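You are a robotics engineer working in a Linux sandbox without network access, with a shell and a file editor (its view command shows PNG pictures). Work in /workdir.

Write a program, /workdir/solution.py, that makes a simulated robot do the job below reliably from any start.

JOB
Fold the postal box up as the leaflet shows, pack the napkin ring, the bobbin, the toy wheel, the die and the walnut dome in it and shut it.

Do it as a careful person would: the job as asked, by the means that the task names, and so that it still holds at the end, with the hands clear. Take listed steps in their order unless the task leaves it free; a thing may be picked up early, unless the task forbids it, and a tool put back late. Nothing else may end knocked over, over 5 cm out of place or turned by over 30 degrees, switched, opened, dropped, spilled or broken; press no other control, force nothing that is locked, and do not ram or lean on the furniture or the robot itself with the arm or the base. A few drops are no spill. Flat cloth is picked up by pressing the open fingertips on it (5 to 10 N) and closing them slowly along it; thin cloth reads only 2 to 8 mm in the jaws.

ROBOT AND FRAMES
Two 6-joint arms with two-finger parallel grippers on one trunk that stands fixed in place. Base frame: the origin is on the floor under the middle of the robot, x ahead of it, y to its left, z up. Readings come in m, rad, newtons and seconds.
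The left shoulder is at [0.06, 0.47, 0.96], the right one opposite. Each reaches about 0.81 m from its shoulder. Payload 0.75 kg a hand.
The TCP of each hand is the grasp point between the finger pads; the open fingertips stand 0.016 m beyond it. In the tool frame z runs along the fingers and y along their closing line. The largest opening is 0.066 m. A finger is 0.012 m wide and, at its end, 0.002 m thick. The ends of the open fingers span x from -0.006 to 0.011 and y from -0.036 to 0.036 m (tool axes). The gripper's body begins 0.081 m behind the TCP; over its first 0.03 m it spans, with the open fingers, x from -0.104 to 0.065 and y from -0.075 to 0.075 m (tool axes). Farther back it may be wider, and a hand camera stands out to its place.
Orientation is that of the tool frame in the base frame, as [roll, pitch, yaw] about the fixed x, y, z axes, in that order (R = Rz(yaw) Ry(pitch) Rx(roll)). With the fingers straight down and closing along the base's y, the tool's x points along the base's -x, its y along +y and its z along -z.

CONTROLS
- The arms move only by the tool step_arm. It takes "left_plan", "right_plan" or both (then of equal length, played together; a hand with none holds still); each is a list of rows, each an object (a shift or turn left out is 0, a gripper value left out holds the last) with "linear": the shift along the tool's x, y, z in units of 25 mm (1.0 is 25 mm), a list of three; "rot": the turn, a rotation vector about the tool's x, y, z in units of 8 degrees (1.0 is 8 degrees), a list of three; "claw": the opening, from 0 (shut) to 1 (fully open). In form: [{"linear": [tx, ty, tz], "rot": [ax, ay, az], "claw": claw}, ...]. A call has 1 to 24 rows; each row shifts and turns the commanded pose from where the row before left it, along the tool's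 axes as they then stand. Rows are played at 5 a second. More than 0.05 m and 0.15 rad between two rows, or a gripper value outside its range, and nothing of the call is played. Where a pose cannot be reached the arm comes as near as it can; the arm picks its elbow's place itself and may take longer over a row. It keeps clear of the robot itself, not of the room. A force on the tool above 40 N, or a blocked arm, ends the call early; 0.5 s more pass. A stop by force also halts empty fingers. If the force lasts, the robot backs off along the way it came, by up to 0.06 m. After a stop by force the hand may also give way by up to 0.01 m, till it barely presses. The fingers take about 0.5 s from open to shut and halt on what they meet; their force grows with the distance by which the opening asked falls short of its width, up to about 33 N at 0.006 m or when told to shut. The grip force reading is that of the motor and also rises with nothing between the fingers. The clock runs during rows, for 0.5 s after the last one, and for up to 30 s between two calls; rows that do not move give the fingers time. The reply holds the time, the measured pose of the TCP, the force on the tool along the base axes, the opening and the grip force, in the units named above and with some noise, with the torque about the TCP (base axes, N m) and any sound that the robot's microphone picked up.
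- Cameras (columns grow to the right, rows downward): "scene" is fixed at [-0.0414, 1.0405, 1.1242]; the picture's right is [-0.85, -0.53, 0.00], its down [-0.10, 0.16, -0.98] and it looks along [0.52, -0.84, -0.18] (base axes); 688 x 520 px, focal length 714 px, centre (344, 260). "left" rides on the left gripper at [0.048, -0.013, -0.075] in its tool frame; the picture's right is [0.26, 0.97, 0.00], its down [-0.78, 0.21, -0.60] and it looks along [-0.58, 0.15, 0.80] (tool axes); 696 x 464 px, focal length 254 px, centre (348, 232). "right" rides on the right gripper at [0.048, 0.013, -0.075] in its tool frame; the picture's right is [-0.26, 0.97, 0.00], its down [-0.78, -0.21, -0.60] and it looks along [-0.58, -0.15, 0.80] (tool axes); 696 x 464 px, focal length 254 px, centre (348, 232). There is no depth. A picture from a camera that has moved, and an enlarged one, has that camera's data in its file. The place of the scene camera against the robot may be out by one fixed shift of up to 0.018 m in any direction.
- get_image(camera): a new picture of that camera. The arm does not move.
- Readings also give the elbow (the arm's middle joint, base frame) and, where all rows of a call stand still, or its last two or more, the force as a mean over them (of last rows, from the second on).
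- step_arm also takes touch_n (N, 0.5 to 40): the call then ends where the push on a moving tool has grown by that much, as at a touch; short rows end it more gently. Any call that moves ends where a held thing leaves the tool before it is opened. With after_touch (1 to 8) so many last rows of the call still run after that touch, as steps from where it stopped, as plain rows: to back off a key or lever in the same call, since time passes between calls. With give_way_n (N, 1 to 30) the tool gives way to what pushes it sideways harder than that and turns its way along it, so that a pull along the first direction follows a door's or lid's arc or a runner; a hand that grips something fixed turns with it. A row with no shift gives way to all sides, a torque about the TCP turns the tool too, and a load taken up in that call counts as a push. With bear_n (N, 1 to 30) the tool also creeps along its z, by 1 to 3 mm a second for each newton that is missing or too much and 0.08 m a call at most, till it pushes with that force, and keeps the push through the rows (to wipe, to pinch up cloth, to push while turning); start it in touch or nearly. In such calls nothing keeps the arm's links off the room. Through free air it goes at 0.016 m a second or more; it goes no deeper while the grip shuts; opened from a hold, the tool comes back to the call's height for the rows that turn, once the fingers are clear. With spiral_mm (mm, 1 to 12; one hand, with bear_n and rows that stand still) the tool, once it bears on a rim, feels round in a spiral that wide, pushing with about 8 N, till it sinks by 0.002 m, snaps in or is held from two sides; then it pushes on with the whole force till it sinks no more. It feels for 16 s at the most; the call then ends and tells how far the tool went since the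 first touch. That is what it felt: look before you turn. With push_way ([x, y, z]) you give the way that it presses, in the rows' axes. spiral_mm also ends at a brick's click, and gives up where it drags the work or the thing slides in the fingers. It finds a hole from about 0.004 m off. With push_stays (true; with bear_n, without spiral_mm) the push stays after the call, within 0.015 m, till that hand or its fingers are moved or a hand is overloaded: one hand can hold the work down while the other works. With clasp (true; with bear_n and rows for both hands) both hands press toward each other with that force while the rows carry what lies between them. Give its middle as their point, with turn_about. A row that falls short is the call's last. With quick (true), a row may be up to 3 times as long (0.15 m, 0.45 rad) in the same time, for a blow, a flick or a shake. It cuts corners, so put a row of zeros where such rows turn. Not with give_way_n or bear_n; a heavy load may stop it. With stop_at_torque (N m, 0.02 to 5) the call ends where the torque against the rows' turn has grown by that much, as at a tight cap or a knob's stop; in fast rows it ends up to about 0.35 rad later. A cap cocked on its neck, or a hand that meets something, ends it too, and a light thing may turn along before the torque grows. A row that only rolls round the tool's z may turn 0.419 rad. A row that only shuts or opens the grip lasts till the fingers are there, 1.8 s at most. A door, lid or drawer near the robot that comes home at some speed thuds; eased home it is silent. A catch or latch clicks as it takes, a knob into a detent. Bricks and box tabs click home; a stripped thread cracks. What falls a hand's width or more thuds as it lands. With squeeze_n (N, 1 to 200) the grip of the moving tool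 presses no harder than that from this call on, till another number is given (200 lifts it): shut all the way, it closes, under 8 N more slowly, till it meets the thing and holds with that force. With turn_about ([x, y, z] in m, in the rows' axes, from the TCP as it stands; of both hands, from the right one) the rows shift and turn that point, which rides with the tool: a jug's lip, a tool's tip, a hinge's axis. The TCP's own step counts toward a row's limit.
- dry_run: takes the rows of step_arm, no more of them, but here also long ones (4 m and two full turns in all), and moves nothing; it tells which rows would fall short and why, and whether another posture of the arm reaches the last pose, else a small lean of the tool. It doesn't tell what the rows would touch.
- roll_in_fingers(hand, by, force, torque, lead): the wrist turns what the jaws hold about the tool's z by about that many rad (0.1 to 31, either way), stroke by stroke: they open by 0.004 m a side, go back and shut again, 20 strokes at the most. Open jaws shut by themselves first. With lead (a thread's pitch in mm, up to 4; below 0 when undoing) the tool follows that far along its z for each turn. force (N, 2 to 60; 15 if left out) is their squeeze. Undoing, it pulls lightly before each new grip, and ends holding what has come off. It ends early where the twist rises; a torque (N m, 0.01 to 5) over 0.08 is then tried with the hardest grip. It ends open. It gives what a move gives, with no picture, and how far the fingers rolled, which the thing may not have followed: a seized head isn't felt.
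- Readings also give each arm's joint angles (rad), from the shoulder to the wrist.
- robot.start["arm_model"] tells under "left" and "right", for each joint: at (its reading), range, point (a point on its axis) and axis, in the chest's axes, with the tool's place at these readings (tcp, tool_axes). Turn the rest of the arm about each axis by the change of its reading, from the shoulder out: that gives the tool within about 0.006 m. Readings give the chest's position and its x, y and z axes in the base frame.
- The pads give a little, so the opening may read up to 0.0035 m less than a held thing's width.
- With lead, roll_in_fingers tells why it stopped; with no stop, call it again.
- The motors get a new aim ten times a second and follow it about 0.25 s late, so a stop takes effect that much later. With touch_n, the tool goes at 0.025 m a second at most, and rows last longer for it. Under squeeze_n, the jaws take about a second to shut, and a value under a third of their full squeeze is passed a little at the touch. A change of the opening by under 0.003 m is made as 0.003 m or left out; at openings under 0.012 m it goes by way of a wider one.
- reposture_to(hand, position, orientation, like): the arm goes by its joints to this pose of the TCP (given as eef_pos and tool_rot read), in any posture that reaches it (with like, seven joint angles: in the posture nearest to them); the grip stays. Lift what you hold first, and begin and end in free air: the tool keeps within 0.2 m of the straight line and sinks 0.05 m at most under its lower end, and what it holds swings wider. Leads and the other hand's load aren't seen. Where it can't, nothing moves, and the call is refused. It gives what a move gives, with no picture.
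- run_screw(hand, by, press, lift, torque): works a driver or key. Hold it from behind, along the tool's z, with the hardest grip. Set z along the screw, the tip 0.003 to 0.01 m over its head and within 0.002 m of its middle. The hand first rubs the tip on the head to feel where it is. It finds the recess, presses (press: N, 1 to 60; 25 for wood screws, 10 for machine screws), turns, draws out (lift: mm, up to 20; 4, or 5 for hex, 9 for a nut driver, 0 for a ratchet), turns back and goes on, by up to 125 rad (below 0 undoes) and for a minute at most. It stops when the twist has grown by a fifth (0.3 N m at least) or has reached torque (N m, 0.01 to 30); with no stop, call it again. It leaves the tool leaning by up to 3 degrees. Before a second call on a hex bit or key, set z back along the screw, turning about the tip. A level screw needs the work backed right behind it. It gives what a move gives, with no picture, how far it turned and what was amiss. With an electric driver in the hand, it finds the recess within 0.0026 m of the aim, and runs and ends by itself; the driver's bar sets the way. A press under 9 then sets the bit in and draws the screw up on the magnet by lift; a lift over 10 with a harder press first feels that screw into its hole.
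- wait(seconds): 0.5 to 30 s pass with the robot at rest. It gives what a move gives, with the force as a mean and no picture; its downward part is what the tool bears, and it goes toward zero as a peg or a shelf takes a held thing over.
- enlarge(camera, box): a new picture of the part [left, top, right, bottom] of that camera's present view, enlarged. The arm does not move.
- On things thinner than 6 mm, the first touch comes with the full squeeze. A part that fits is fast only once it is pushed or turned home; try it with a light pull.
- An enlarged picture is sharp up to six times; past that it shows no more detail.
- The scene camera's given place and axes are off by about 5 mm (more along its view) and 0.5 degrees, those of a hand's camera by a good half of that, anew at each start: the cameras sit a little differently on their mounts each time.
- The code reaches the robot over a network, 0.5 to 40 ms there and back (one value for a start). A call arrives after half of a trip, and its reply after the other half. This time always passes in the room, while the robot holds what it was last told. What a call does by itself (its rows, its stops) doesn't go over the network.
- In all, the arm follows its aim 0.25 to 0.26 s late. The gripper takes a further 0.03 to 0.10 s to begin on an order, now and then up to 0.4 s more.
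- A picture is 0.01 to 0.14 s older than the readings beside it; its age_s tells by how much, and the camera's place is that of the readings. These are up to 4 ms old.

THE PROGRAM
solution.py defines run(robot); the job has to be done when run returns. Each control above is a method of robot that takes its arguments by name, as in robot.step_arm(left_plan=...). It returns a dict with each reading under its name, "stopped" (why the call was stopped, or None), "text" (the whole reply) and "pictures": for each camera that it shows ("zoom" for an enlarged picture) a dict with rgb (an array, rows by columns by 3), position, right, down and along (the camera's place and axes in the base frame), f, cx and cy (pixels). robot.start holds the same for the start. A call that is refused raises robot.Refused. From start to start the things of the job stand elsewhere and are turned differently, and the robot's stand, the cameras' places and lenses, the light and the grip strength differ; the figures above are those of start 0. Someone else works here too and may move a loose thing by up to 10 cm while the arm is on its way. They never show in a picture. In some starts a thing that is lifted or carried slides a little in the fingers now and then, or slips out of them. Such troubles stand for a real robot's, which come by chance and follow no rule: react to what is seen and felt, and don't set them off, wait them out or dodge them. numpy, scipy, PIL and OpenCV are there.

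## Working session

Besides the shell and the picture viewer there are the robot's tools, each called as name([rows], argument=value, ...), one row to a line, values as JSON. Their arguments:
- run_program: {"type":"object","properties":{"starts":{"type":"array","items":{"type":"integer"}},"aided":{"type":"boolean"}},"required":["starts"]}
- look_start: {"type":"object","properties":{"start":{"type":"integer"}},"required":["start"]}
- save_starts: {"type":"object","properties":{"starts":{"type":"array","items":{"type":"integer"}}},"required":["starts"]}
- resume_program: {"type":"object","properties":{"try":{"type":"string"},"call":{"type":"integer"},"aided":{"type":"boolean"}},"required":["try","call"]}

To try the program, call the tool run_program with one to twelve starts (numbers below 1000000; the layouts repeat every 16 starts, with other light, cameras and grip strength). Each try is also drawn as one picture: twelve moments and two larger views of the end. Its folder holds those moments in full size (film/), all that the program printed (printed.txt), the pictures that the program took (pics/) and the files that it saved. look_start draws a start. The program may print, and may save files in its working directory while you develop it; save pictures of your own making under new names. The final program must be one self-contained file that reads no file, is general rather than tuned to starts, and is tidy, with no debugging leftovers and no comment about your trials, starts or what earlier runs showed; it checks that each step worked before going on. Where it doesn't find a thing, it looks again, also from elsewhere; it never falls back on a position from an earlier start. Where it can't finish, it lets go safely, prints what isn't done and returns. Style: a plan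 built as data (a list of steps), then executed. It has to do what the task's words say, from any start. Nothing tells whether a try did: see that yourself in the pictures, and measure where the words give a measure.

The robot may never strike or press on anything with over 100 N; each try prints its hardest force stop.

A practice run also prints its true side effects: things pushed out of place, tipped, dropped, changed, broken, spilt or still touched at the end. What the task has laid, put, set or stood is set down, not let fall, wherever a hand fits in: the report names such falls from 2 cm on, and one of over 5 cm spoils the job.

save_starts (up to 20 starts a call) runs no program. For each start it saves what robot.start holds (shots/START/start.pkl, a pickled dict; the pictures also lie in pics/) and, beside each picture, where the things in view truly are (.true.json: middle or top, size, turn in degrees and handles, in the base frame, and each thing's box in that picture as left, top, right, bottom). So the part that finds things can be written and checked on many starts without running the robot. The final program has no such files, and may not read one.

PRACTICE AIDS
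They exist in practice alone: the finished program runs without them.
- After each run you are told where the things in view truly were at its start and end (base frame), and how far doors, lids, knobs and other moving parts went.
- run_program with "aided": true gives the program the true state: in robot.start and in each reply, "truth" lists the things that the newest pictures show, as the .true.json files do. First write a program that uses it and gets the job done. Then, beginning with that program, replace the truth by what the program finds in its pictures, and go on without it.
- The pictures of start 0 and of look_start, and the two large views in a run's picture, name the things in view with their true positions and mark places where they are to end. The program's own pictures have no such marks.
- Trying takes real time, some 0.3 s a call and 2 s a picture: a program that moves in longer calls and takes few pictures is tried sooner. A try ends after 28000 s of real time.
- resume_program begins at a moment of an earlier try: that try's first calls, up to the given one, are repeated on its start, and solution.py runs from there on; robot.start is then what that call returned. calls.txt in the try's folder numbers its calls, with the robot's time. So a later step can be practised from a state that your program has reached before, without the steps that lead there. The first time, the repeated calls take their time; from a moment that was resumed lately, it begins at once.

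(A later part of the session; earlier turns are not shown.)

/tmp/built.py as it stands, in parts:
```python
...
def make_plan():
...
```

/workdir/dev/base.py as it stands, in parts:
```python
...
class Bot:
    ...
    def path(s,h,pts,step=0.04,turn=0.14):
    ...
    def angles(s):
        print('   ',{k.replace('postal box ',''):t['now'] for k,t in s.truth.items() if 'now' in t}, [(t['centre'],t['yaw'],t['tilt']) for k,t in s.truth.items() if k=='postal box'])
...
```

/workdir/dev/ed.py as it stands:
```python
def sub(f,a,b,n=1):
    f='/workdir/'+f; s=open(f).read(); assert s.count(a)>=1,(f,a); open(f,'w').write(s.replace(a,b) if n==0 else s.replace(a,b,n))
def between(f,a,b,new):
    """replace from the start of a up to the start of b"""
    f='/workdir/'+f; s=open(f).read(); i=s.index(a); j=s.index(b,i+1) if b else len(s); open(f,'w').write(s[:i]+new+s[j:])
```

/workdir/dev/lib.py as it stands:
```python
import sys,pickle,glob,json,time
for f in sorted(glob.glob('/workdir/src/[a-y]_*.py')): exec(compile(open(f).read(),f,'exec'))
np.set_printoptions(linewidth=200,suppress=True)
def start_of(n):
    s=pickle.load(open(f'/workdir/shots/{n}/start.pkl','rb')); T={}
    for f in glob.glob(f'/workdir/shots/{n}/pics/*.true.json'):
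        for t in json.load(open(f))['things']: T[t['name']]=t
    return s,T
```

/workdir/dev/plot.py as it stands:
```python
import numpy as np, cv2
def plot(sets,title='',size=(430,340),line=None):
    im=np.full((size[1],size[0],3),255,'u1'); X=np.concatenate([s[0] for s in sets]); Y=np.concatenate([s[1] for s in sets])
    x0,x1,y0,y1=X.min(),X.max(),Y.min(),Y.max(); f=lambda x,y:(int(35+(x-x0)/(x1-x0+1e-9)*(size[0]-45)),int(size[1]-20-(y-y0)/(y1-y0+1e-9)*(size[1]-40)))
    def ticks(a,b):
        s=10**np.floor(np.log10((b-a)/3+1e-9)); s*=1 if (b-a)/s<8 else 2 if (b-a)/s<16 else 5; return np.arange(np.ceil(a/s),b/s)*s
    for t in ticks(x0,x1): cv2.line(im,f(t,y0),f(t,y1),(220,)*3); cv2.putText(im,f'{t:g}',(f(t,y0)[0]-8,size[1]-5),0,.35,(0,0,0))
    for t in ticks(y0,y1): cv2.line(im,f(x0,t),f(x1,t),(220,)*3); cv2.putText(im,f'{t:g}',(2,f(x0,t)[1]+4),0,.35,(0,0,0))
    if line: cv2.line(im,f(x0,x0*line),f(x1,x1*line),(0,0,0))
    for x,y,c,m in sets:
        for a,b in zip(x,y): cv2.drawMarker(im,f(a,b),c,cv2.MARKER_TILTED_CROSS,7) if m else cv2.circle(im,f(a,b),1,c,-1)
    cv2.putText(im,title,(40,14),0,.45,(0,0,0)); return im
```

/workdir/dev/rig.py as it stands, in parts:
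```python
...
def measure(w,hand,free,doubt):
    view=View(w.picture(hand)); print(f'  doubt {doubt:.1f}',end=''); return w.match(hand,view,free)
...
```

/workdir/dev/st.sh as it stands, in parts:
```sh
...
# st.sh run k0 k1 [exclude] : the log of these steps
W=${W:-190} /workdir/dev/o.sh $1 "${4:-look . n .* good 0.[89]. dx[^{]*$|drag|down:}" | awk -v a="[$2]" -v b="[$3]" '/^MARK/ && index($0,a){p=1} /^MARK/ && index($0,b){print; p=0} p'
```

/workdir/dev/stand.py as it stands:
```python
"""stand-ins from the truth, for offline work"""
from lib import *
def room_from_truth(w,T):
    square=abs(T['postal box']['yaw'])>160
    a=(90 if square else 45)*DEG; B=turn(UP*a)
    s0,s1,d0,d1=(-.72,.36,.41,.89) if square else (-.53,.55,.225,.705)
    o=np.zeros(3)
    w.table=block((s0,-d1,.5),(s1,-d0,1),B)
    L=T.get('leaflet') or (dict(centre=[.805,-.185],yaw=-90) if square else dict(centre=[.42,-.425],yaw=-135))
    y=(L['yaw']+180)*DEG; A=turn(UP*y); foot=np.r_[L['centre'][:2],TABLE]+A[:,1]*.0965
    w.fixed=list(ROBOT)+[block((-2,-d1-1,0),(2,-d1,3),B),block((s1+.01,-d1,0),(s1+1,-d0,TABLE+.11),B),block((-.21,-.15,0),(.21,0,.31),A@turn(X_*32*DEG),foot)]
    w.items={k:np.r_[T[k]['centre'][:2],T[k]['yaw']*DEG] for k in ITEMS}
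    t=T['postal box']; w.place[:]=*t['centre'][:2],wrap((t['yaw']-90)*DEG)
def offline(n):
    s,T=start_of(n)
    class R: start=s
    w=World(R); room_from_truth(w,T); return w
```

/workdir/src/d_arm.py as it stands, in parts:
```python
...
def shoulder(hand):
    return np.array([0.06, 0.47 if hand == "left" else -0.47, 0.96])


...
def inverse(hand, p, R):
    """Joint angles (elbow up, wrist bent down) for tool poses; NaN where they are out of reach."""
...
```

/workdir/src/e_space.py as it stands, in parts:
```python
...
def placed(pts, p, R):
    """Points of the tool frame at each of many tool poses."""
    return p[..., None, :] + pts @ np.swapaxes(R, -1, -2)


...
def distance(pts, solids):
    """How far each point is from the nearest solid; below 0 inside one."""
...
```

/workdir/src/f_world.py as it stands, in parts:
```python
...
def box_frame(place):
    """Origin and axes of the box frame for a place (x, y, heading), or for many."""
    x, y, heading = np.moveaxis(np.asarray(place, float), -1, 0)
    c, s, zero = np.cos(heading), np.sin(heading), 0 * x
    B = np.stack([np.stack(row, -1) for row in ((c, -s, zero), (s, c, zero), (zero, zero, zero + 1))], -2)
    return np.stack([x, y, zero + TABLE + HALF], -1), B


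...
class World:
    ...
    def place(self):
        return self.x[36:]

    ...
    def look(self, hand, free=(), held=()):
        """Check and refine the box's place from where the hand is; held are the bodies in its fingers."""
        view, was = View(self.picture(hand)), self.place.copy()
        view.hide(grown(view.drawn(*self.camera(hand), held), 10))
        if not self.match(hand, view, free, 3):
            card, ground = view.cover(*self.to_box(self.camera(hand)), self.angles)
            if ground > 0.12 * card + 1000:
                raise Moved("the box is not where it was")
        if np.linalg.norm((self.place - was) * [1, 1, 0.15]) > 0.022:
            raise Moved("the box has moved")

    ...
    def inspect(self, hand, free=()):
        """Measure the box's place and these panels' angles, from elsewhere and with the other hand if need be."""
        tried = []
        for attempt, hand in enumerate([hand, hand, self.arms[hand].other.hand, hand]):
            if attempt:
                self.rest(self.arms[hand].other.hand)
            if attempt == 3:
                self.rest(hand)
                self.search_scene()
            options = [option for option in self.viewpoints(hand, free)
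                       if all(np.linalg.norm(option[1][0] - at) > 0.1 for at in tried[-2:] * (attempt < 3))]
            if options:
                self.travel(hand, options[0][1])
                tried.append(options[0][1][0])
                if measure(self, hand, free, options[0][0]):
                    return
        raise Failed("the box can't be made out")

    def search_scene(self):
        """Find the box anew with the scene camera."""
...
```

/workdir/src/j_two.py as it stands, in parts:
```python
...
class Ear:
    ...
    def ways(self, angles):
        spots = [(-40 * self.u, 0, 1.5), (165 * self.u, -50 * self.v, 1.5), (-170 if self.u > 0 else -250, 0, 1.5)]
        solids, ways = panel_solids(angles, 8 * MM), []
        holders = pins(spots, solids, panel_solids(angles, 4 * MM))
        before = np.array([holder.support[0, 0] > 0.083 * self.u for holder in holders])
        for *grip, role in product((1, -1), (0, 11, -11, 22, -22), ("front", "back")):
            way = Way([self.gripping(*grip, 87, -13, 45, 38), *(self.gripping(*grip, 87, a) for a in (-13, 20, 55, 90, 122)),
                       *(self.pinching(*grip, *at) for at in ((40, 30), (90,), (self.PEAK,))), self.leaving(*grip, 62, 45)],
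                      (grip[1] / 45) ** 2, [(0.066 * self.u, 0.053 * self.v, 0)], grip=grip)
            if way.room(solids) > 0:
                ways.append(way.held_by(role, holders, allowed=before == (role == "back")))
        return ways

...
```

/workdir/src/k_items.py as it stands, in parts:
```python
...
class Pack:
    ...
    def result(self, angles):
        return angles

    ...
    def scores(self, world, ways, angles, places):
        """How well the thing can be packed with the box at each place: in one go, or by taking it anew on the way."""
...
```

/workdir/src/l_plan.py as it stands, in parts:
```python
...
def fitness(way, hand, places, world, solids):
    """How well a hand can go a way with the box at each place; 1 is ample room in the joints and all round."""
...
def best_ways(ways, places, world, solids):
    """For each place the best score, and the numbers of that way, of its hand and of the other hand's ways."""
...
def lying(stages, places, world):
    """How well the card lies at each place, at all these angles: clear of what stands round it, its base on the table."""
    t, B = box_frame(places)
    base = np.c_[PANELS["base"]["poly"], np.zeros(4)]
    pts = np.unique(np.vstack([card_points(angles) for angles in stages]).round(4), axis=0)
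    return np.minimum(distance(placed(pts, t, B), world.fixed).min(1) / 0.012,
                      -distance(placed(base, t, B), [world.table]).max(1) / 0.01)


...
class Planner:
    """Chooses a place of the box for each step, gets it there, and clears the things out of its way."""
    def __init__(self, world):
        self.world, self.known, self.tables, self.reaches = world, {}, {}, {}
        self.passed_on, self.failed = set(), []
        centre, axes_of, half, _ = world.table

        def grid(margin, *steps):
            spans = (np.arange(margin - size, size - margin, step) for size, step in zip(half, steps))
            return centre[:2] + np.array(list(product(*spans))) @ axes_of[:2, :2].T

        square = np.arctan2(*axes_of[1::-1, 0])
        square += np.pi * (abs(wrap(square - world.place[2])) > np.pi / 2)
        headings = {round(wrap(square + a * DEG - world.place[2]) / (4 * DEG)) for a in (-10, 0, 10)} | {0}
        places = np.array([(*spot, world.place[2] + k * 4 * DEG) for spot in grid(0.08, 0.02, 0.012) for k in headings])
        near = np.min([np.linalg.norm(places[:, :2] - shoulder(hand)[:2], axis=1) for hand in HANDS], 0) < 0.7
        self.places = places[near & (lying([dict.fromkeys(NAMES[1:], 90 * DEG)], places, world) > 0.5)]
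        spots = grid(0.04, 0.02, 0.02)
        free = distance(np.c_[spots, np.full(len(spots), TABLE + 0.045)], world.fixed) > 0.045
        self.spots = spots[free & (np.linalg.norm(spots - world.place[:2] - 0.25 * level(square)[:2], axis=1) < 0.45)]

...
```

View /tmp/a.png

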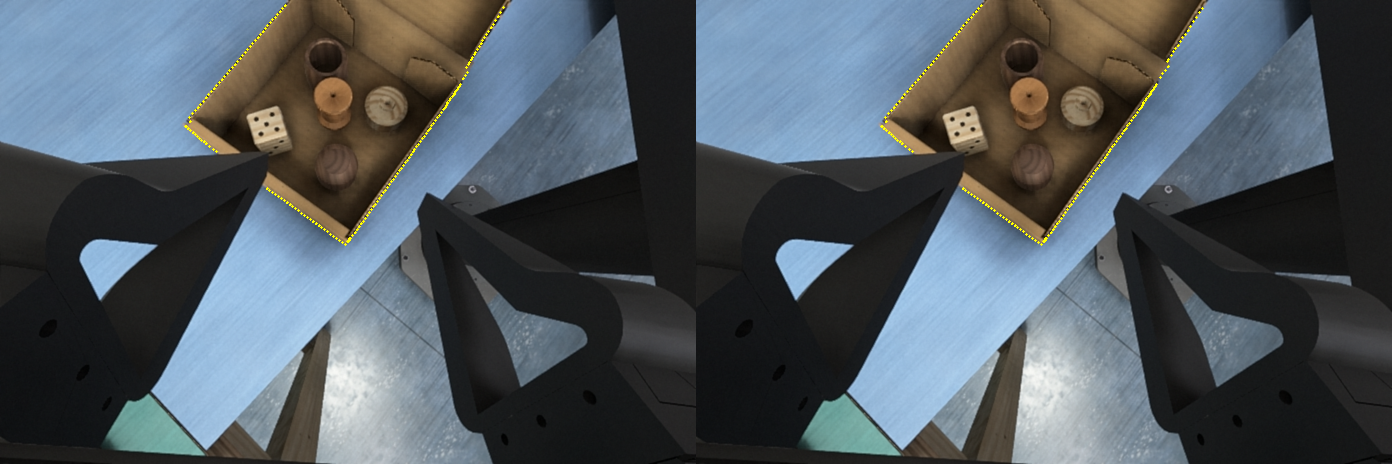

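```bash
cd /workdir && python - <<'E'
import sys; sys.path.insert(0,'/workdir/dev')
from ed import *
sub('src/f_world.py','''                tried.append(options[0][1][0])
                if measure(self, hand, free, options[0][0]):
                    return
''','''                tried.append(options[0][1][0])
                believed = self.angles                          # a view chosen for quite other angles is not trusted
                if measure(self, hand, free, options[0][0]) and (
                        attempt or all(abs(self.angles[name] - believed[name]) < 20 * DEG for name in free)):
                    return
''')
sub('src/f_world.py','''            if ground > 0.12 * card + 1000:
''','''            if ground > 0.2 * card + 1000:
''')
E
cat > /tmp/t4.py <<'E'
import sys; sys.path.insert(0,'/workdir/dev')
from stand import *
import lib
for n in (0,14):
    w=offline(n); P=Planner(w); plan=make_plan(); ang=w.angles
    print(n,'place',w.place.round(3),'table',w.table[0].round(3),w.table[2].round(3),np.arctan2(*w.table[1][1::-1,0]).round(2),len(P.places))
    for f in w.fixed[3:]: print('  ',np.round(f[0],3),np.round(f[2],3))
    print({k:v.round(3) for k,v in w.items.items()})
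    for k,s in enumerate(plan):
        ways,sc,ch=P.scores(s,ang,P.places); i=sc.argmax(); ok=P.places[sc>ENOUGH]
        print(k,s.what,len(ways),round(sc[i],2),P.places[i].round(3),len(ok),ok.min(0).round(2) if len(ok) else '',ok.max(0).round(2) if len(ok) else '')
        ang=s.result(ang)
    break
E
python /tmp/t4.py
```

```text
0 place [ 0.539 -0.195  1.553] table [ 0.65 -0.18  0.75] [0.54 0.24 0.25] 1.57 1570
   [ 1.39 -0.    1.5 ] [2.  0.5 1.5]
   [0.65  0.865 0.425] [0.495 0.24  0.425]
   [ 0.854 -0.185  0.832] [0.21  0.075 0.155]
{'napkin ring': array([ 0.47 ,  0.077, -1.466]), 'bobbin': array([ 0.589,  0.221, -1.326]), 'toy wheel': array([ 0.591,  0.071, -2.059]), 'die': array([ 0.695,  0.192, -0.733]), 'walnut dome': array([ 0.663,  0.124, -1.937])}
0 fold the right side to 24 degrees 114 1.3 [ 0.522 -0.6    1.763] 490 [ 0.5  -0.62  1.41] [0.61 0.18 1.76]
1 fold the right side to 55 degrees 114 1.3 [ 0.51  -0.6    1.553] 475 [ 0.5  -0.62  1.41] [0.61 0.18 1.76]
2 fold the right side to 84 degrees 126 1.3 [ 0.522 -0.6    1.763] 493 [ 0.5  -0.62  1.41] [0.61 0.18 1.76]
3 fold the left side to 24 degrees 114 1.3 [ 0.522 -0.6    1.763] 178 [ 0.5  -0.62  1.41] [ 0.56 -0.18  1.76]
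4 fold the left side to 55 degrees 114 1.3 [ 0.522 -0.6    1.763] 207 [ 0.5  -0.62  1.41] [ 0.56 -0.18  1.76]
5 fold the left side to 84 degrees 126 1.3 [ 0.534 -0.3    1.414] 341 [ 0.5  -0.62  1.41] [0.58 0.18 1.76]
6 turn the right front ear in 20 1.31 [ 0.522 -0.02   1.553] 212 [ 0.5  -0.16  1.41] [0.62 0.18 1.76]
7 turn the left front ear in 20 -0.99 [ 0.51  -0.56   1.414] 0  
8 turn the right back ear in 20 1.27 [0.522 0.02  1.553] 106 [ 0.5  -0.1   1.41] [0.58 0.18 1.76]
9 turn the left back ear in 20 -1.0 [ 0.738 -0.62   1.553] 0  
10 fold the inner wall to 16 degrees 14 1.3 [ 0.582 -0.6    1.553] 543 [ 0.5  -0.62  1.41] [0.65 0.14 1.76]
11 bend the inner wall to 40 degrees 82 1.05 [0.51  0.    1.553] 43 [ 0.5  -0.06  1.41] [0.57 0.02 1.76]
12 fold the inner wall to 74 degrees 16 1.3 [ 0.606 -0.6    1.414] 721 [ 0.5  -0.62  1.41] [0.69 0.16 1.76]
13 bend the front wall to 13 degrees 84 1.18 [0.51  0.06  1.553] 137 [ 0.5  -0.06  1.41] [0.61 0.14 1.76]
14 lock the front wall 108 0.33 [0.522 0.06  1.763] 1 [0.52 0.06 1.76] [0.52 0.06 1.76]
15 fold the right lid wing to 50 degrees 114 1.3 [ 0.51  -0.38   1.553] 488 [ 0.5  -0.52  1.41] [0.61 0.16 1.76]
16 fold the right lid wing to 88 degrees 78 1.3 [ 0.51  -0.48   1.553] 574 [ 0.5  -0.52  1.41] [0.61 0.18 1.76]
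17 fold the left lid wing to 50 degrees 90 1.16 [ 0.546 -0.08   1.414] 300 [ 0.5  -0.52  1.41] [0.59 0.1  1.76]
18 fold the left lid wing to 88 degrees 78 1.3 [ 0.558 -0.08   1.414] 423 [ 0.5  -0.52  1.41] [0.61 0.16 1.76]
19 fold the lid flap to 25 degrees 94 1.3 [ 0.594 -0.4    1.414] 710 [ 0.5  -0.42  1.41] [0.62 0.16 1.76]
20 fold the lid flap to 50 degrees 78 1.3 [ 0.594 -0.4    1.414] 728 [ 0.5  -0.42  1.41] [0.62 0.18 1.76]
21 lift the lid 60 1.18 [0.51  0.    1.553] 132 [ 0.5  -0.06  1.41] [0.61 0.14 1.76]
22 raise the back wall 20 1.31 [0.51  0.08  1.553] 209 [ 0.5  -0.08  1.41] [0.62 0.16 1.76]
23 pack the napkin ring 43 1.18 [0.594 0.18  1.553] 1152 [ 0.5  -0.62  1.41] [0.71 0.26 1.76]
24 pack the bobbin 69 1.27 [0.522 0.06  1.553] 1374 [ 0.5  -0.62  1.41] [0.73 0.26 1.76]
25 pack the toy wheel 28 0.66 [ 0.69  -0.62   1.553] 1059 [ 0.5  -0.62  1.41] [0.75 0.12 1.76]
26 pack the die 53 0.14 [ 0.678 -0.62   1.553] 0  
27 pack the walnut dome 25 0.45 [ 0.738 -0.62   1.553] 1009 [ 0.5  -0.62  1.41] [0.75 0.18 1.76]
28 shut the lid 20 1.04 [0.534 0.    1.414] 127 [ 0.5  -0.06  1.41] [0.61 0.12 1.76]
29 press the lid home 612 1.3 [ 0.666 -0.6    1.553] 1570 [ 0.5  -0.62  1.41] [0.75 0.26 1.76]
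```

View /workdir/start0/pics/000_scene.png

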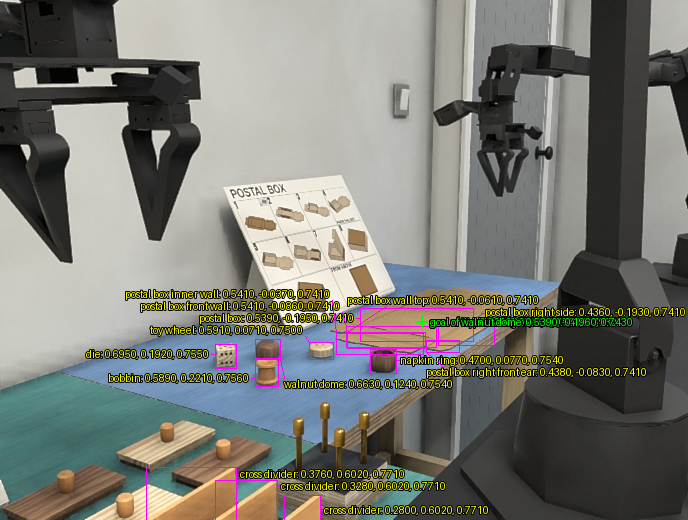

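```bash
cd /workdir && cat > /tmp/t5.py <<'E'
import sys; sys.path.insert(0,'/workdir/dev')
from stand import *
import lib
w=offline(0); P=Planner(w); plan=make_plan(); ang=w.angles
xs=(.45,.465,.48,.495,.51,.53); hs=(60,70,80,90,100,110,120)
ys=np.arange(-.3,.25,.02)
pl=np.array([(x,y,h*DEG) for x in xs for h in hs for y in ys])
for k,s in enumerate(plan):
    if k in (6,7,8,9,11,13,14,21,28):
        sc,ch=best_ways(s.ways(ang),pl,w,w.fixed)
        sc=sc.reshape(len(xs),len(hs),-1)
        print(k,s.what)
        for i,x in enumerate(xs): print('  ',x,' '.join(f'{sc[i,j].max():5.2f}@{ys[sc[i,j].argmax()]:+.2f}' for j in range(len(hs))))
    ang=s.result(ang)
E
python /tmp/t5.py
```

```text
6 turn the right front ear in
   0.45  1.27@-0.06  1.07@-0.08 -0.06@-0.08 -1.00@-0.30 -1.00@-0.30 -1.00@-0.30 -1.00@-0.30
   0.465  1.27@-0.04  1.27@-0.06  1.20@-0.06  0.17@-0.16 -0.73@-0.24 -1.00@-0.30 -1.00@-0.30
   0.48  1.27@-0.04  1.27@-0.04  1.31@-0.04  1.31@-0.06  0.53@-0.20 -0.20@-0.26 -0.75@-0.30
   0.495  1.27@-0.02  1.31@-0.02  1.31@-0.04  1.31@-0.04  1.31@-0.04  1.06@-0.14  0.51@-0.24
   0.51  1.27@+0.00  1.31@-0.02  1.31@-0.02  1.31@-0.02  1.31@-0.02  1.25@+0.04  1.18@-0.18
   0.53  1.31@+0.02  1.31@+0.00  1.31@+0.00  1.31@+0.00  1.27@+0.00  1.18@-0.10  1.18@-0.14
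7 turn the left front ear in
   0.45  0.91@-0.22  0.84@-0.24  1.03@-0.26  1.25@+0.16  1.25@+0.12  1.25@+0.10  1.18@+0.08
   0.465  0.40@-0.24  0.33@-0.26  1.18@+0.20  1.18@+0.18  1.23@+0.14  1.18@+0.12  1.18@+0.10
   0.48 -0.99@-0.30  0.40@+0.24  0.66@+0.20  0.64@+0.18  0.89@+0.16  1.03@+0.14  1.03@+0.12
   0.495 -1.00@-0.30 -1.00@-0.30  0.11@+0.22  0.11@+0.20 -0.16@+0.18 -0.15@+0.16  0.57@+0.12
   0.51 -1.00@-0.30 -1.00@-0.30 -1.00@-0.30 -0.40@+0.24 -0.28@+0.20 -0.33@+0.18 -0.00@+0.14
   0.53 -1.00@-0.30 -1.00@-0.30 -1.00@-0.30 -1.00@-0.30 -1.00@-0.30 -1.00@-0.30 -1.00@-0.30
8 turn the right back ear in
   0.45 -1.00@-0.30 -1.00@-0.30 -1.00@-0.30 -1.00@-0.30 -0.06@-0.14  1.07@-0.10  1.27@-0.06
   0.465 -1.00@-0.30 -1.00@-0.30 -0.73@-0.12  0.17@-0.10  1.20@-0.04  1.27@-0.04  1.27@-0.04
   0.48 -0.75@+0.02 -0.20@+0.06  0.53@-0.10  1.27@-0.02  1.27@-0.02  1.27@-0.02  1.27@-0.02
   0.495  0.51@+0.04  1.06@+0.08  1.27@+0.10  1.27@+0.00  1.27@+0.00  1.27@-0.02  1.27@-0.02
   0.51  1.18@+0.06  1.18@+0.10  1.27@+0.12  1.27@+0.02  1.27@+0.00  1.27@+0.00  1.27@+0.00
   0.53  1.18@+0.08  1.27@+0.10  1.27@+0.14  1.27@+0.16  1.18@-0.02  1.18@-0.02  1.18@-0.02
9 turn the left back ear in
   0.45  1.03@-0.10  1.03@-0.10  0.90@-0.12  0.86@+0.24  0.67@+0.24  0.76@+0.24  0.91@+0.22
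   0.465  1.03@-0.08  0.50@-0.10  0.03@-0.12 -0.59@-0.14 -1.00@-0.30 -0.64@+0.24  0.40@+0.24
   0.48  0.51@-0.10 -0.96@-0.12 -1.00@-0.30 -1.00@-0.30 -1.00@-0.30 -1.00@-0.30 -1.00@-0.30
   0.495 -0.83@-0.10 -1.00@-0.30 -1.00@-0.30 -1.00@-0.30 -1.00@-0.30 -1.00@-0.30 -1.00@-0.30
   0.51 -1.00@-0.30 -1.00@-0.30 -1.00@-0.30 -1.00@-0.30 -1.00@-0.30 -1.00@-0.30 -1.00@-0.30
   0.53 -1.00@-0.30 -1.00@-0.30 -1.00@-0.30 -1.00@-0.30 -1.00@-0.30 -1.00@-0.30 -1.00@-0.30
11 bend the inner wall to 40 degrees
   0.45  1.18@+0.02  1.22@+0.00  1.20@+0.00  1.20@+0.00  1.17@+0.02  0.53@-0.02 -1.00@-0.30
   0.465  1.24@+0.02  1.20@+0.00  1.20@+0.00  1.16@+0.00  1.16@+0.00  1.09@+0.00 -0.06@+0.04
   0.48  1.19@+0.02  1.18@+0.00  1.18@+0.00  1.14@+0.00  1.16@+0.00  1.16@+0.00  1.05@+0.02
   0.495  1.18@+0.02  1.11@+0.00  1.13@+0.00  1.13@+0.00  1.13@+0.00  1.09@+0.00  1.13@+0.02
   0.51  1.09@+0.02  1.11@+0.00  1.05@+0.00  1.05@+0.00  1.11@+0.00  1.09@+0.02  0.94@+0.02
   0.53  0.94@+0.00  1.02@+0.00  1.03@+0.00  1.03@+0.00  0.57@+0.00  0.82@+0.02  0.87@+0.02
13 bend the front wall to 13 degrees
   0.45  1.16@+0.02  1.20@+0.00  1.20@+0.00  1.20@+0.00  1.18@+0.00  1.18@+0.06  0.74@+0.04
   0.465  1.20@+0.00  1.20@+0.00  1.20@+0.00  1.20@+0.02  1.20@+0.02  1.18@+0.02  1.18@+0.06
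   0.48  1.20@+0.02  1.20@+0.02  1.20@+0.02  1.20@+0.02  1.18@+0.02  1.18@+0.04  1.16@+0.00
   0.495  1.20@+0.02  1.20@+0.02  1.20@+0.02  1.18@+0.02  1.18@+0.04  1.16@+0.02  1.16@+0.02
   0.51  1.18@+0.02  1.18@+0.02  1.18@+0.02  1.18@+0.06  1.18@+0.04  1.16@+0.04  1.13@+0.02
   0.53  1.18@+0.06  1.18@+0.04  1.13@+0.04  1.13@+0.04  1.05@+0.02  1.03@+0.04  1.01@+0.02
14 lock the front wall
   0.45 -1.00@-0.30 -1.00@-0.30 -0.83@+0.00 -1.00@-0.30 -1.00@-0.30 -1.00@-0.30 -0.99@+0.04
   0.465 -1.00@-0.30 -1.00@-0.30 -0.19@+0.02 -0.86@+0.02 -0.99@-0.08 -1.00@-0.30 -1.00@+0.06
   0.48 -1.00@-0.30 -1.00@-0.30 -1.00@-0.30  0.39@+0.02 -0.73@+0.02 -0.99@-0.04 -1.00@-0.30
   0.495 -1.00@-0.30 -1.00@-0.30 -1.00@-0.30  0.03@+0.04  0.52@+0.04 -0.42@+0.02 -0.98@+0.06
   0.51 -1.00@-0.30 -1.00@-0.30 -1.00@-0.30 -1.00@-0.30  0.59@+0.06  0.83@+0.04  0.26@+0.06
   0.53 -1.00@-0.30 -1.00@-0.30 -1.00@-0.30 -1.00@-0.30 -0.36@+0.06  0.72@+0.04  0.85@+0.04
21 lift the lid
   0.45  0.00@-0.10  1.06@-0.04  1.27@+0.00  1.27@+0.00  1.27@+0.00  1.24@+0.00  1.18@-0.04
   0.465  1.18@-0.04  1.27@+0.00  1.27@+0.00  1.27@+0.00  1.27@+0.00  1.24@+0.00  1.11@-0.04
   0.48  1.18@-0.02  1.18@-0.02  1.24@+0.02  1.24@+0.02  1.24@+0.02  1.24@+0.02  1.03@-0.06
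   0.495  1.04@+0.00  1.11@+0.00  1.24@+0.04  1.18@+0.00  1.18@+0.00  1.18@+0.00  0.90@-0.04
   0.51  1.10@+0.00  1.11@+0.00  1.18@+0.00  1.18@+0.00  1.18@+0.00  1.11@+0.00  0.90@-0.04
   0.53  1.04@+0.02  1.11@+0.02  1.11@+0.02  1.11@+0.02  1.07@+0.02  1.03@+0.00 -0.91@-0.04
28 shut the lid
   0.45 -1.00@-0.30 -0.67@-0.10  1.04@-0.06  1.04@-0.06  1.04@-0.04  1.04@+0.00 -0.08@-0.02
   0.465 -1.00@-0.30  0.61@-0.08  1.04@-0.04  1.04@-0.04  1.04@-0.02  1.04@-0.02  1.04@+0.00
   0.48  0.00@-0.08  1.04@-0.04  1.04@-0.04  1.04@-0.02  1.04@-0.02  1.04@+0.00  1.04@+0.00
   0.495  1.04@-0.02  1.04@-0.04  1.04@-0.02  1.04@-0.02  1.04@+0.00  1.04@+0.00  1.04@+0.02
   0.51  1.04@-0.02  1.04@-0.02  1.04@-0.02  1.04@+0.00  1.04@+0.00  1.04@+0.02  0.16@+0.02
   0.53  1.04@+0.00  1.04@+0.00  1.04@+0.00  1.04@+0.02  1.04@+0.02  1.01@+0.02 -1.00@-0.30
```

```bash
cd /workdir && cp -r src /tmp/src_bak1 && python - <<'E'
import sys; sys.path.insert(0,'/workdir/dev')
from ed import *
sub('src/j_two.py','''        spots = [(-40 * self.u, 0, 1.5), (165 * self.u, -50 * self.v, 1.5), (-170 if self.u > 0 else -250, 0, 1.5)]
''','''        spots = [(u, v * self.v, 1.5) for u, v in ((-40 * self.u, 0), (165, -50), (-170, -50), (-260, -30))]
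''')
E
sed -i 's/if k in (6,7,8,9,11,13,14,21,28)/if k in (6,7,8,9)/; s/xs=(.45,.465,.48,.495,.51,.53); hs=(60,70,80,90,100,110,120)/xs=(.465,.48,.495,.51,.53); hs=(70,80,90,100,110,120)/; s/np.arange(-.3,.25,.02)/np.arange(-.4,.34,.02)/' /tmp/t5.py; python /tmp/t5.py
```

```text
6 turn the right front ear in
   0.465  1.31@-0.06  1.20@-0.06  0.17@-0.16 -0.73@-0.24 -1.00@-0.40 -1.00@-0.40
   0.48  1.31@-0.04  1.31@-0.04  1.31@-0.06  0.53@-0.20 -0.20@-0.26 -0.75@-0.30
   0.495  1.31@-0.02  1.31@-0.04  1.31@-0.04  1.31@-0.04  1.06@-0.14  0.51@-0.24
   0.51  1.31@-0.02  1.31@-0.02  1.31@-0.02  1.31@-0.02  1.18@-0.12  1.18@-0.18
   0.53  1.31@+0.00  1.31@+0.00  1.31@+0.00  1.27@+0.00  1.18@-0.10  1.18@-0.14
7 turn the left front ear in
   0.465  0.33@-0.26  0.80@-0.28  1.25@+0.18  1.23@+0.14  1.25@+0.12  1.25@+0.10
   0.48 -0.86@-0.28 -0.32@-0.28  0.64@+0.18  0.89@+0.16  1.20@+0.14  1.18@+0.12
   0.495 -0.99@-0.40  0.11@+0.22  0.11@+0.20 -0.16@+0.18 -0.07@+0.28  0.57@+0.12
   0.51 -0.99@-0.40 -0.21@+0.26 -0.40@+0.24 -0.28@+0.20 -0.18@+0.28  0.09@+0.14
   0.53 -1.00@-0.40 -1.00@-0.40 -0.40@+0.28 -0.94@+0.24 -0.10@+0.22 -0.11@+0.18
8 turn the right back ear in
   0.465 -1.00@-0.40 -0.73@-0.20  0.17@-0.22  1.20@-0.14  1.31@-0.12  1.31@-0.14
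   0.48 -0.20@+0.06  0.53@-0.16  1.31@-0.02  1.31@-0.06  1.31@-0.10  1.31@-0.12
   0.495  1.06@+0.08  1.31@+0.10  1.31@+0.00  1.31@-0.04  1.31@-0.08  1.31@-0.12
   0.51  1.31@+0.10  1.31@+0.12  1.31@+0.02  1.31@-0.02  1.31@-0.06  1.31@-0.10
   0.53  1.31@+0.10  1.31@+0.14  1.27@-0.02  1.31@+0.00  1.31@-0.04  1.31@-0.08
9 turn the left back ear in
   0.465  1.25@-0.16  1.25@-0.18  1.18@+0.32  0.62@+0.32  0.28@+0.26  0.40@+0.24
   0.48  1.25@-0.14  1.18@-0.20  1.18@-0.22 -0.32@+0.28 -0.12@+0.28 -0.96@+0.26
   0.495  1.18@-0.18  1.18@-0.20  1.07@-0.22  0.47@-0.24 -0.99@-0.40 -0.99@-0.40
   0.51  1.03@-0.20  0.85@-0.24  0.73@-0.26  0.44@-0.28 -0.99@-0.40 -0.99@-0.40
   0.53 -0.10@-0.22 -0.84@-0.26 -0.92@-0.28 -1.00@-0.40 -1.00@-0.40 -1.00@-0.40
```

```bash
cd /workdir && python - <<'E'
import sys; sys.path.insert(0,'/workdir/dev')
from ed import *
sub('src/l_plan.py','''    base = np.c_[PANELS["base"]["poly"], np.zeros(4)]
''','''    over = distance(placed(np.c_[PANELS["base"]["poly"], np.zeros(4)], t, B), [world.table]).max(1)
''')
sub('src/l_plan.py','''    return np.minimum(distance(placed(pts, t, B), world.fixed).min(1) / 0.012,
                      -distance(placed(base, t, B), [world.table]).max(1) / 0.01)
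''','''    return np.minimum(distance(placed(pts, t, B), world.fixed).min(1) / 0.012, 0.9 - over / 0.04)
''')
sub('src/l_plan.py','''for a in (-10, 0, 10)} | {0}
        places = np.array([(*spot, world.place[2] + k * 4 * DEG) for spot in grid(0.08, 0.02, 0.012) for k in headings])
        near = np.min([np.linalg.norm(places[:, :2] - shoulder(hand)[:2], axis=1) for hand in HANDS], 0) < 0.7
''','''for a in (-20, -10, 0, 10, 20)}
        places = np.array([(*spot, world.place[2] + k * 4 * DEG) for spot in grid(0.068, 0.02, 0.012) for k in headings])
        far = np.array([np.linalg.norm(places[:, :2] - shoulder(hand)[:2], axis=1) for hand in HANDS])
        near = (far.min(0) < 0.7) & (far.max(0) < 0.9)
''')
sub('src/l_plan.py','''world)) > 0.5)]''','''world)) > 0.4)]''') if False else None
E
grep -n "> 0.5)\]" src/l_plan.py; OMP_NUM_THREADS=1 timeout 550 bash -c 'for n in 0 14; do python dev/dry.py $n & done; wait'
```

```text
101:        self.places = places[near & (lying([dict.fromkeys(NAMES[1:], 90 * DEG)], places, world) > 0.5)]
14 83s D10 0 pbL24:1.1 pnL24:0.8 ptL34:0.4 D26 6 FAILED turn the left front ear in: there is no place for the box where the hands can do this low [(1.0, 3), (1.07, 4), (1.2, 6)]
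0 135s D8 0 pnL24:1.1 ptL34:1.0 D24 6 pbL42:0.4 D23 7 D42 9 ptL24:1.1 D24 11 D3 12 D14 15 D8 21 D8 D8 23 PnL42:0.3 24 PbL42:0.3 25 FAILED pack the toy wheel: no hand can bring toy wheel low [(0.44, 24), (0.67, 3), (0.71, 23)]
```

```bash
cd /workdir && OMP_NUM_THREADS=1 timeout 550 bash -c 'V=1 python dev/dry.py 0 > /tmp/d0.txt & sed "s/for n in (0,14)/for n in (14,)/" /tmp/t4.py > /tmp/t4b.py; python /tmp/t4b.py > /tmp/d14.txt; wait'; cat /tmp/d0.txt | grep -v "^[0-9]* fold"; head -20 /tmp/d14.txt; tail -8 /tmp/d14.txt
```

```text
   drag [-0.19  0.54] -> [-0.27  0.51] 89 right
   carry napkin ring [0.08 0.47] -> [0.26 0.65] left -24 1.12
   carry toy wheel [0.07 0.59] -> [0.08 0.57] left -34 1.05
   drag [-0.27  0.51] -> [-0.03  0.51] 89 right
6 turn the right front ear in left [-0.04  0.52] 90 0.79
   carry bobbin [0.22 0.59] -> [0.28 0.73] left 42 0.39
   drag [-0.04  0.52] -> [0.19 0.49] 89 right
7 turn the left front ear in left [0.19 0.48] 89 0.72
8 turn the right back ear in left [0.19 0.48] 89 0.9
   drag [0.19 0.48] -> [-0.23  0.5 ] 89 right
9 turn the left back ear in right [-0.23  0.49] 90 1.03
   carry toy wheel [0.08 0.57] -> [0.28 0.57] left -24 1.08
   drag [-0.23  0.5 ] -> [0.01 0.52] 101 right
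11 bend the inner wall to 40 degrees left [0.02 0.52] 104 0.93
   drag [0.02 0.52] -> [0.05 0.51] 101 left
13 bend the front wall to 13 degrees left [0.05 0.5 ] 102 1.16
14 lock the front wall left [0.05 0.5 ] 102 0.93
   drag [0.04 0.5 ] -> [-0.09  0.51] 89 right
   drag [-0.09  0.5 ] -> [-0.01  0.5 ] 89 right
21 lift the lid right [-0.01  0.49] 90 1.18
22 raise the back wall right [-0.01  0.49] 91 1.18
   drag [-0.01  0.49] -> [0.07 0.5 ] 89 right
   drag [0.07 0.49] -> [-0.01  0.5 ] 89 right
23 pack the napkin ring left [-0.01  0.5 ] 87 0.71
   carry napkin ring [0.26 0.65] -> [-0.05  0.53] left -42 0.34
24 pack the bobbin left [-0.01  0.5 ] 88 0.44
   carry bobbin [0.28 0.73] -> [-0.02  0.5 ] left -42 0.3
25 pack the toy wheel left [-0.02  0.5 ] 88 0.78
0 134s D8 0 pnL24:1.1 ptL34:1.0 D24 6 pbL42:0.4 D23 7 D42 9 ptL24:1.1 D24 11 D3 12 D14 15 D8 21 D8 D8 23 PnL42:0.3 24 PbL42:0.3 25 FAILED pack the toy wheel: no hand can bring toy wheel low [(0.44, 24), (0.67, 3), (0.71, 23)]
14 place [ 0.531 -0.196  1.658] table [ 0.65 -0.18  0.75] [0.54 0.24 0.25] 1.57 1440
   [ 1.39 -0.    1.5 ] [2.  0.5 1.5]
   [0.65  0.865 0.425] [0.495 0.24  0.425]
   [ 0.854 -0.185  0.832] [0.21  0.075 0.155]
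{'napkin ring': array([ 0.456,  0.033, -1.571]), 'bobbin': array([ 0.549,  0.169, -1.501]), 'toy wheel': array([ 0.604,  0.059, -1.431]), 'die': array([ 0.572,  0.23 , -1.257]), 'walnut dome': array([ 0.642,  0.137, -1.466])}
0 fold the right side to 24 degrees 114 1.24 [ 0.534 -0.292  1.239] 298 [ 0.5  -0.31  1.24] [0.57 0.17 1.94]
1 fold the right side to 55 degrees 114 1.24 [ 0.534 -0.292  1.239] 289 [ 0.5  -0.31  1.24] [0.57 0.17 1.94]
2 fold the right side to 84 degrees 126 1.24 [ 0.534 -0.292  1.239] 302 [ 0.5  -0.31  1.24] [0.57 0.17 1.94]
3 fold the left side to 24 degrees 114 1.18 [ 0.534 -0.272  1.239] 94 [ 0.49 -0.31  1.24] [0.55 0.17 1.73]
4 fold the left side to 55 degrees 114 1.24 [ 0.534 -0.272  1.239] 108 [ 0.49 -0.31  1.24] [0.56 0.17 1.94]
5 fold the left side to 84 degrees 126 1.3 [ 0.534 -0.292  1.239] 189 [ 0.49 -0.31  1.24] [0.57 0.17 1.94]
6 turn the right front ear in 20 1.31 [ 0.522 -0.012  1.728] 341 [ 0.49 -0.23  1.24] [0.64 0.17 1.94]
7 turn the left front ear in 20 0.14 [0.486 0.188 1.588] 0  
8 turn the right back ear in 20 1.31 [ 0.522 -0.012  1.728] 290 [ 0.49 -0.25  1.24] [0.61 0.17 1.94]
9 turn the left back ear in 20 1.02 [ 0.498 -0.252  1.588] 28 [ 0.49 -0.29  1.24] [ 0.52 -0.19  1.73]
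10 fold the inner wall to 16 degrees 14 1.3 [ 0.534 -0.292  1.728] 145 [ 0.49 -0.31  1.24] [0.57 0.15 1.94]
11 bend the inner wall to 40 degrees 82 1.03 [ 0.522 -0.012  1.379] 84 [ 0.49 -0.07  1.24] [0.58 0.03 1.73]
12 fold the inner wall to 74 degrees 16 1.3 [ 0.534 -0.292  1.728] 293 [ 0.49 -0.31  1.24] [0.61 0.15 1.94]
13 bend the front wall to 13 degrees 84 1.18 [0.51  0.048 1.588] 239 [ 0.49 -0.07  1.24] [0.61 0.15 1.73]
14 lock the front wall 108 0.84 [0.51  0.048 1.728] 7 [ 0.49 -0.01  1.59] [0.51 0.05 1.73]
22 raise the back wall 20 1.29 [0.522 0.108 1.379] 375 [ 0.49 -0.09  1.24] [0.62 0.19 1.94]
23 pack the napkin ring 43 1.27 [0.558 0.208 1.937] 905 [ 0.49 -0.31  1.24] [0.64 0.27 1.94]
24 pack the bobbin 69 1.18 [0.522 0.008 1.728] 1170 [ 0.49 -0.31  1.24] [0.69 0.25 1.94]
25 pack the toy wheel 28 0.61 [ 0.498 -0.312  1.728] 572 [ 0.49 -0.31  1.24] [0.62 0.09 1.94]
26 pack the die 53 1.27 [0.534 0.068 1.937] 936 [ 0.49 -0.31  1.24] [0.64 0.27 1.94]
27 pack the walnut dome 25 0.34 [ 0.498 -0.312  1.728] 773 [ 0.49 -0.31  1.24] [0.65 0.25 1.94]
28 shut the lid 20 1.04 [ 0.522 -0.012  1.239] 219 [ 0.49 -0.05  1.24] [0.61 0.15 1.94]
29 press the lid home 612 1.3 [ 0.534 -0.292  1.728] 1440 [ 0.49 -0.31  1.24] [0.69 0.27 1.94]
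```

View /tmp/dry0.png

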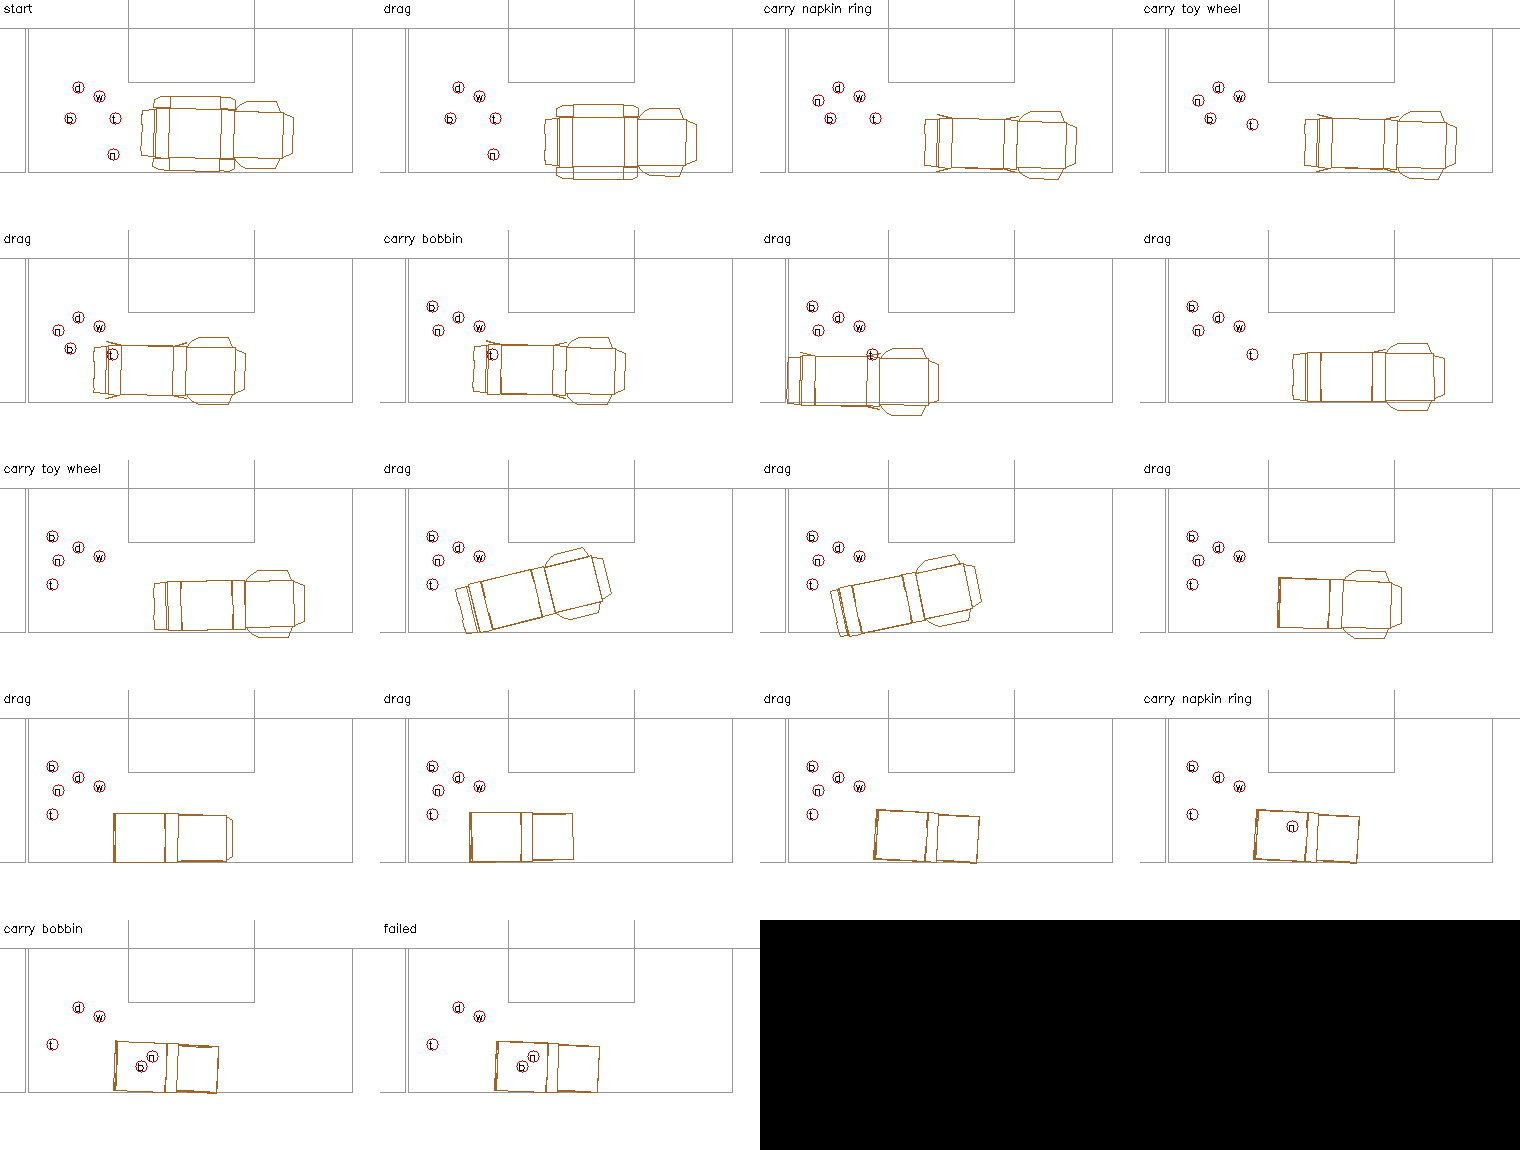

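```bash
cd /workdir && cat > /tmp/t6.py <<'E'
import sys; sys.path.insert(0,'/workdir/dev')
from stand import *
import lib
w=offline(0); plan=make_plan(); ang=w.angles
for s in plan[:7]: ang=s.result(ang)
s=plan[7]; pl=np.array([[.505,.06,90*DEG]]); t,B=box_frame(pl[0])
for way in s.ways(ang):
    if way.role!='front': continue
    p,R=placed(way.p,t,B),B@way.R; q=inverse('left',p,R)
    print(way.grip,fitness(way,'left',pl,w,w.fixed).round(2),'elbow',q[:,2].round(2),'q5',q[:,4].min().round(2),'roll',q[:,5].min().round(1),q[:,5].max().round(1),len(way.helpers[0][1]))
E
python /tmp/t6.py
```

```text
[1, 0] [-1.] elbow [ nan  nan 0.4  0.59 0.48  nan  nan  nan  nan  nan] q5 nan roll nan nan 392
[1, 11] [-1.06] elbow [ nan  nan 0.87 1.04 0.93 0.49  nan  nan  nan 0.24] q5 nan roll nan nan 357
[1, -11] [-1.06] elbow [nan nan nan nan nan nan nan nan nan nan] q5 nan roll nan nan 398
[1, 22] [-1.24] elbow [0.3  0.39 1.12 1.32 1.19 0.71 0.47 0.66  nan 0.72] q5 nan roll nan nan 345
[1, -22] [-1.24] elbow [nan nan nan nan nan nan nan nan nan nan] q5 nan roll nan nan 383
[-1, 0] [-1.] elbow [ nan  nan  nan 0.48 0.33  nan  nan  nan  nan  nan] q5 nan roll nan nan 384
[-1, 11] [-1.06] elbow [nan nan nan nan nan nan nan nan nan nan] q5 nan roll nan nan 352
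[-1, -11] [-1.06] elbow [ nan  nan 0.83 0.99 0.89 0.44  nan  nan  nan  nan] q5 nan roll nan nan 388
[-1, 22] [-1.24] elbow [nan nan nan nan nan nan nan nan nan nan] q5 nan roll nan nan 330
[-1, -22] [-1.24] elbow [ nan 0.36 1.09 1.29 1.16 0.68 0.42 0.63  nan 0.69] q5 nan roll nan nan 375
```

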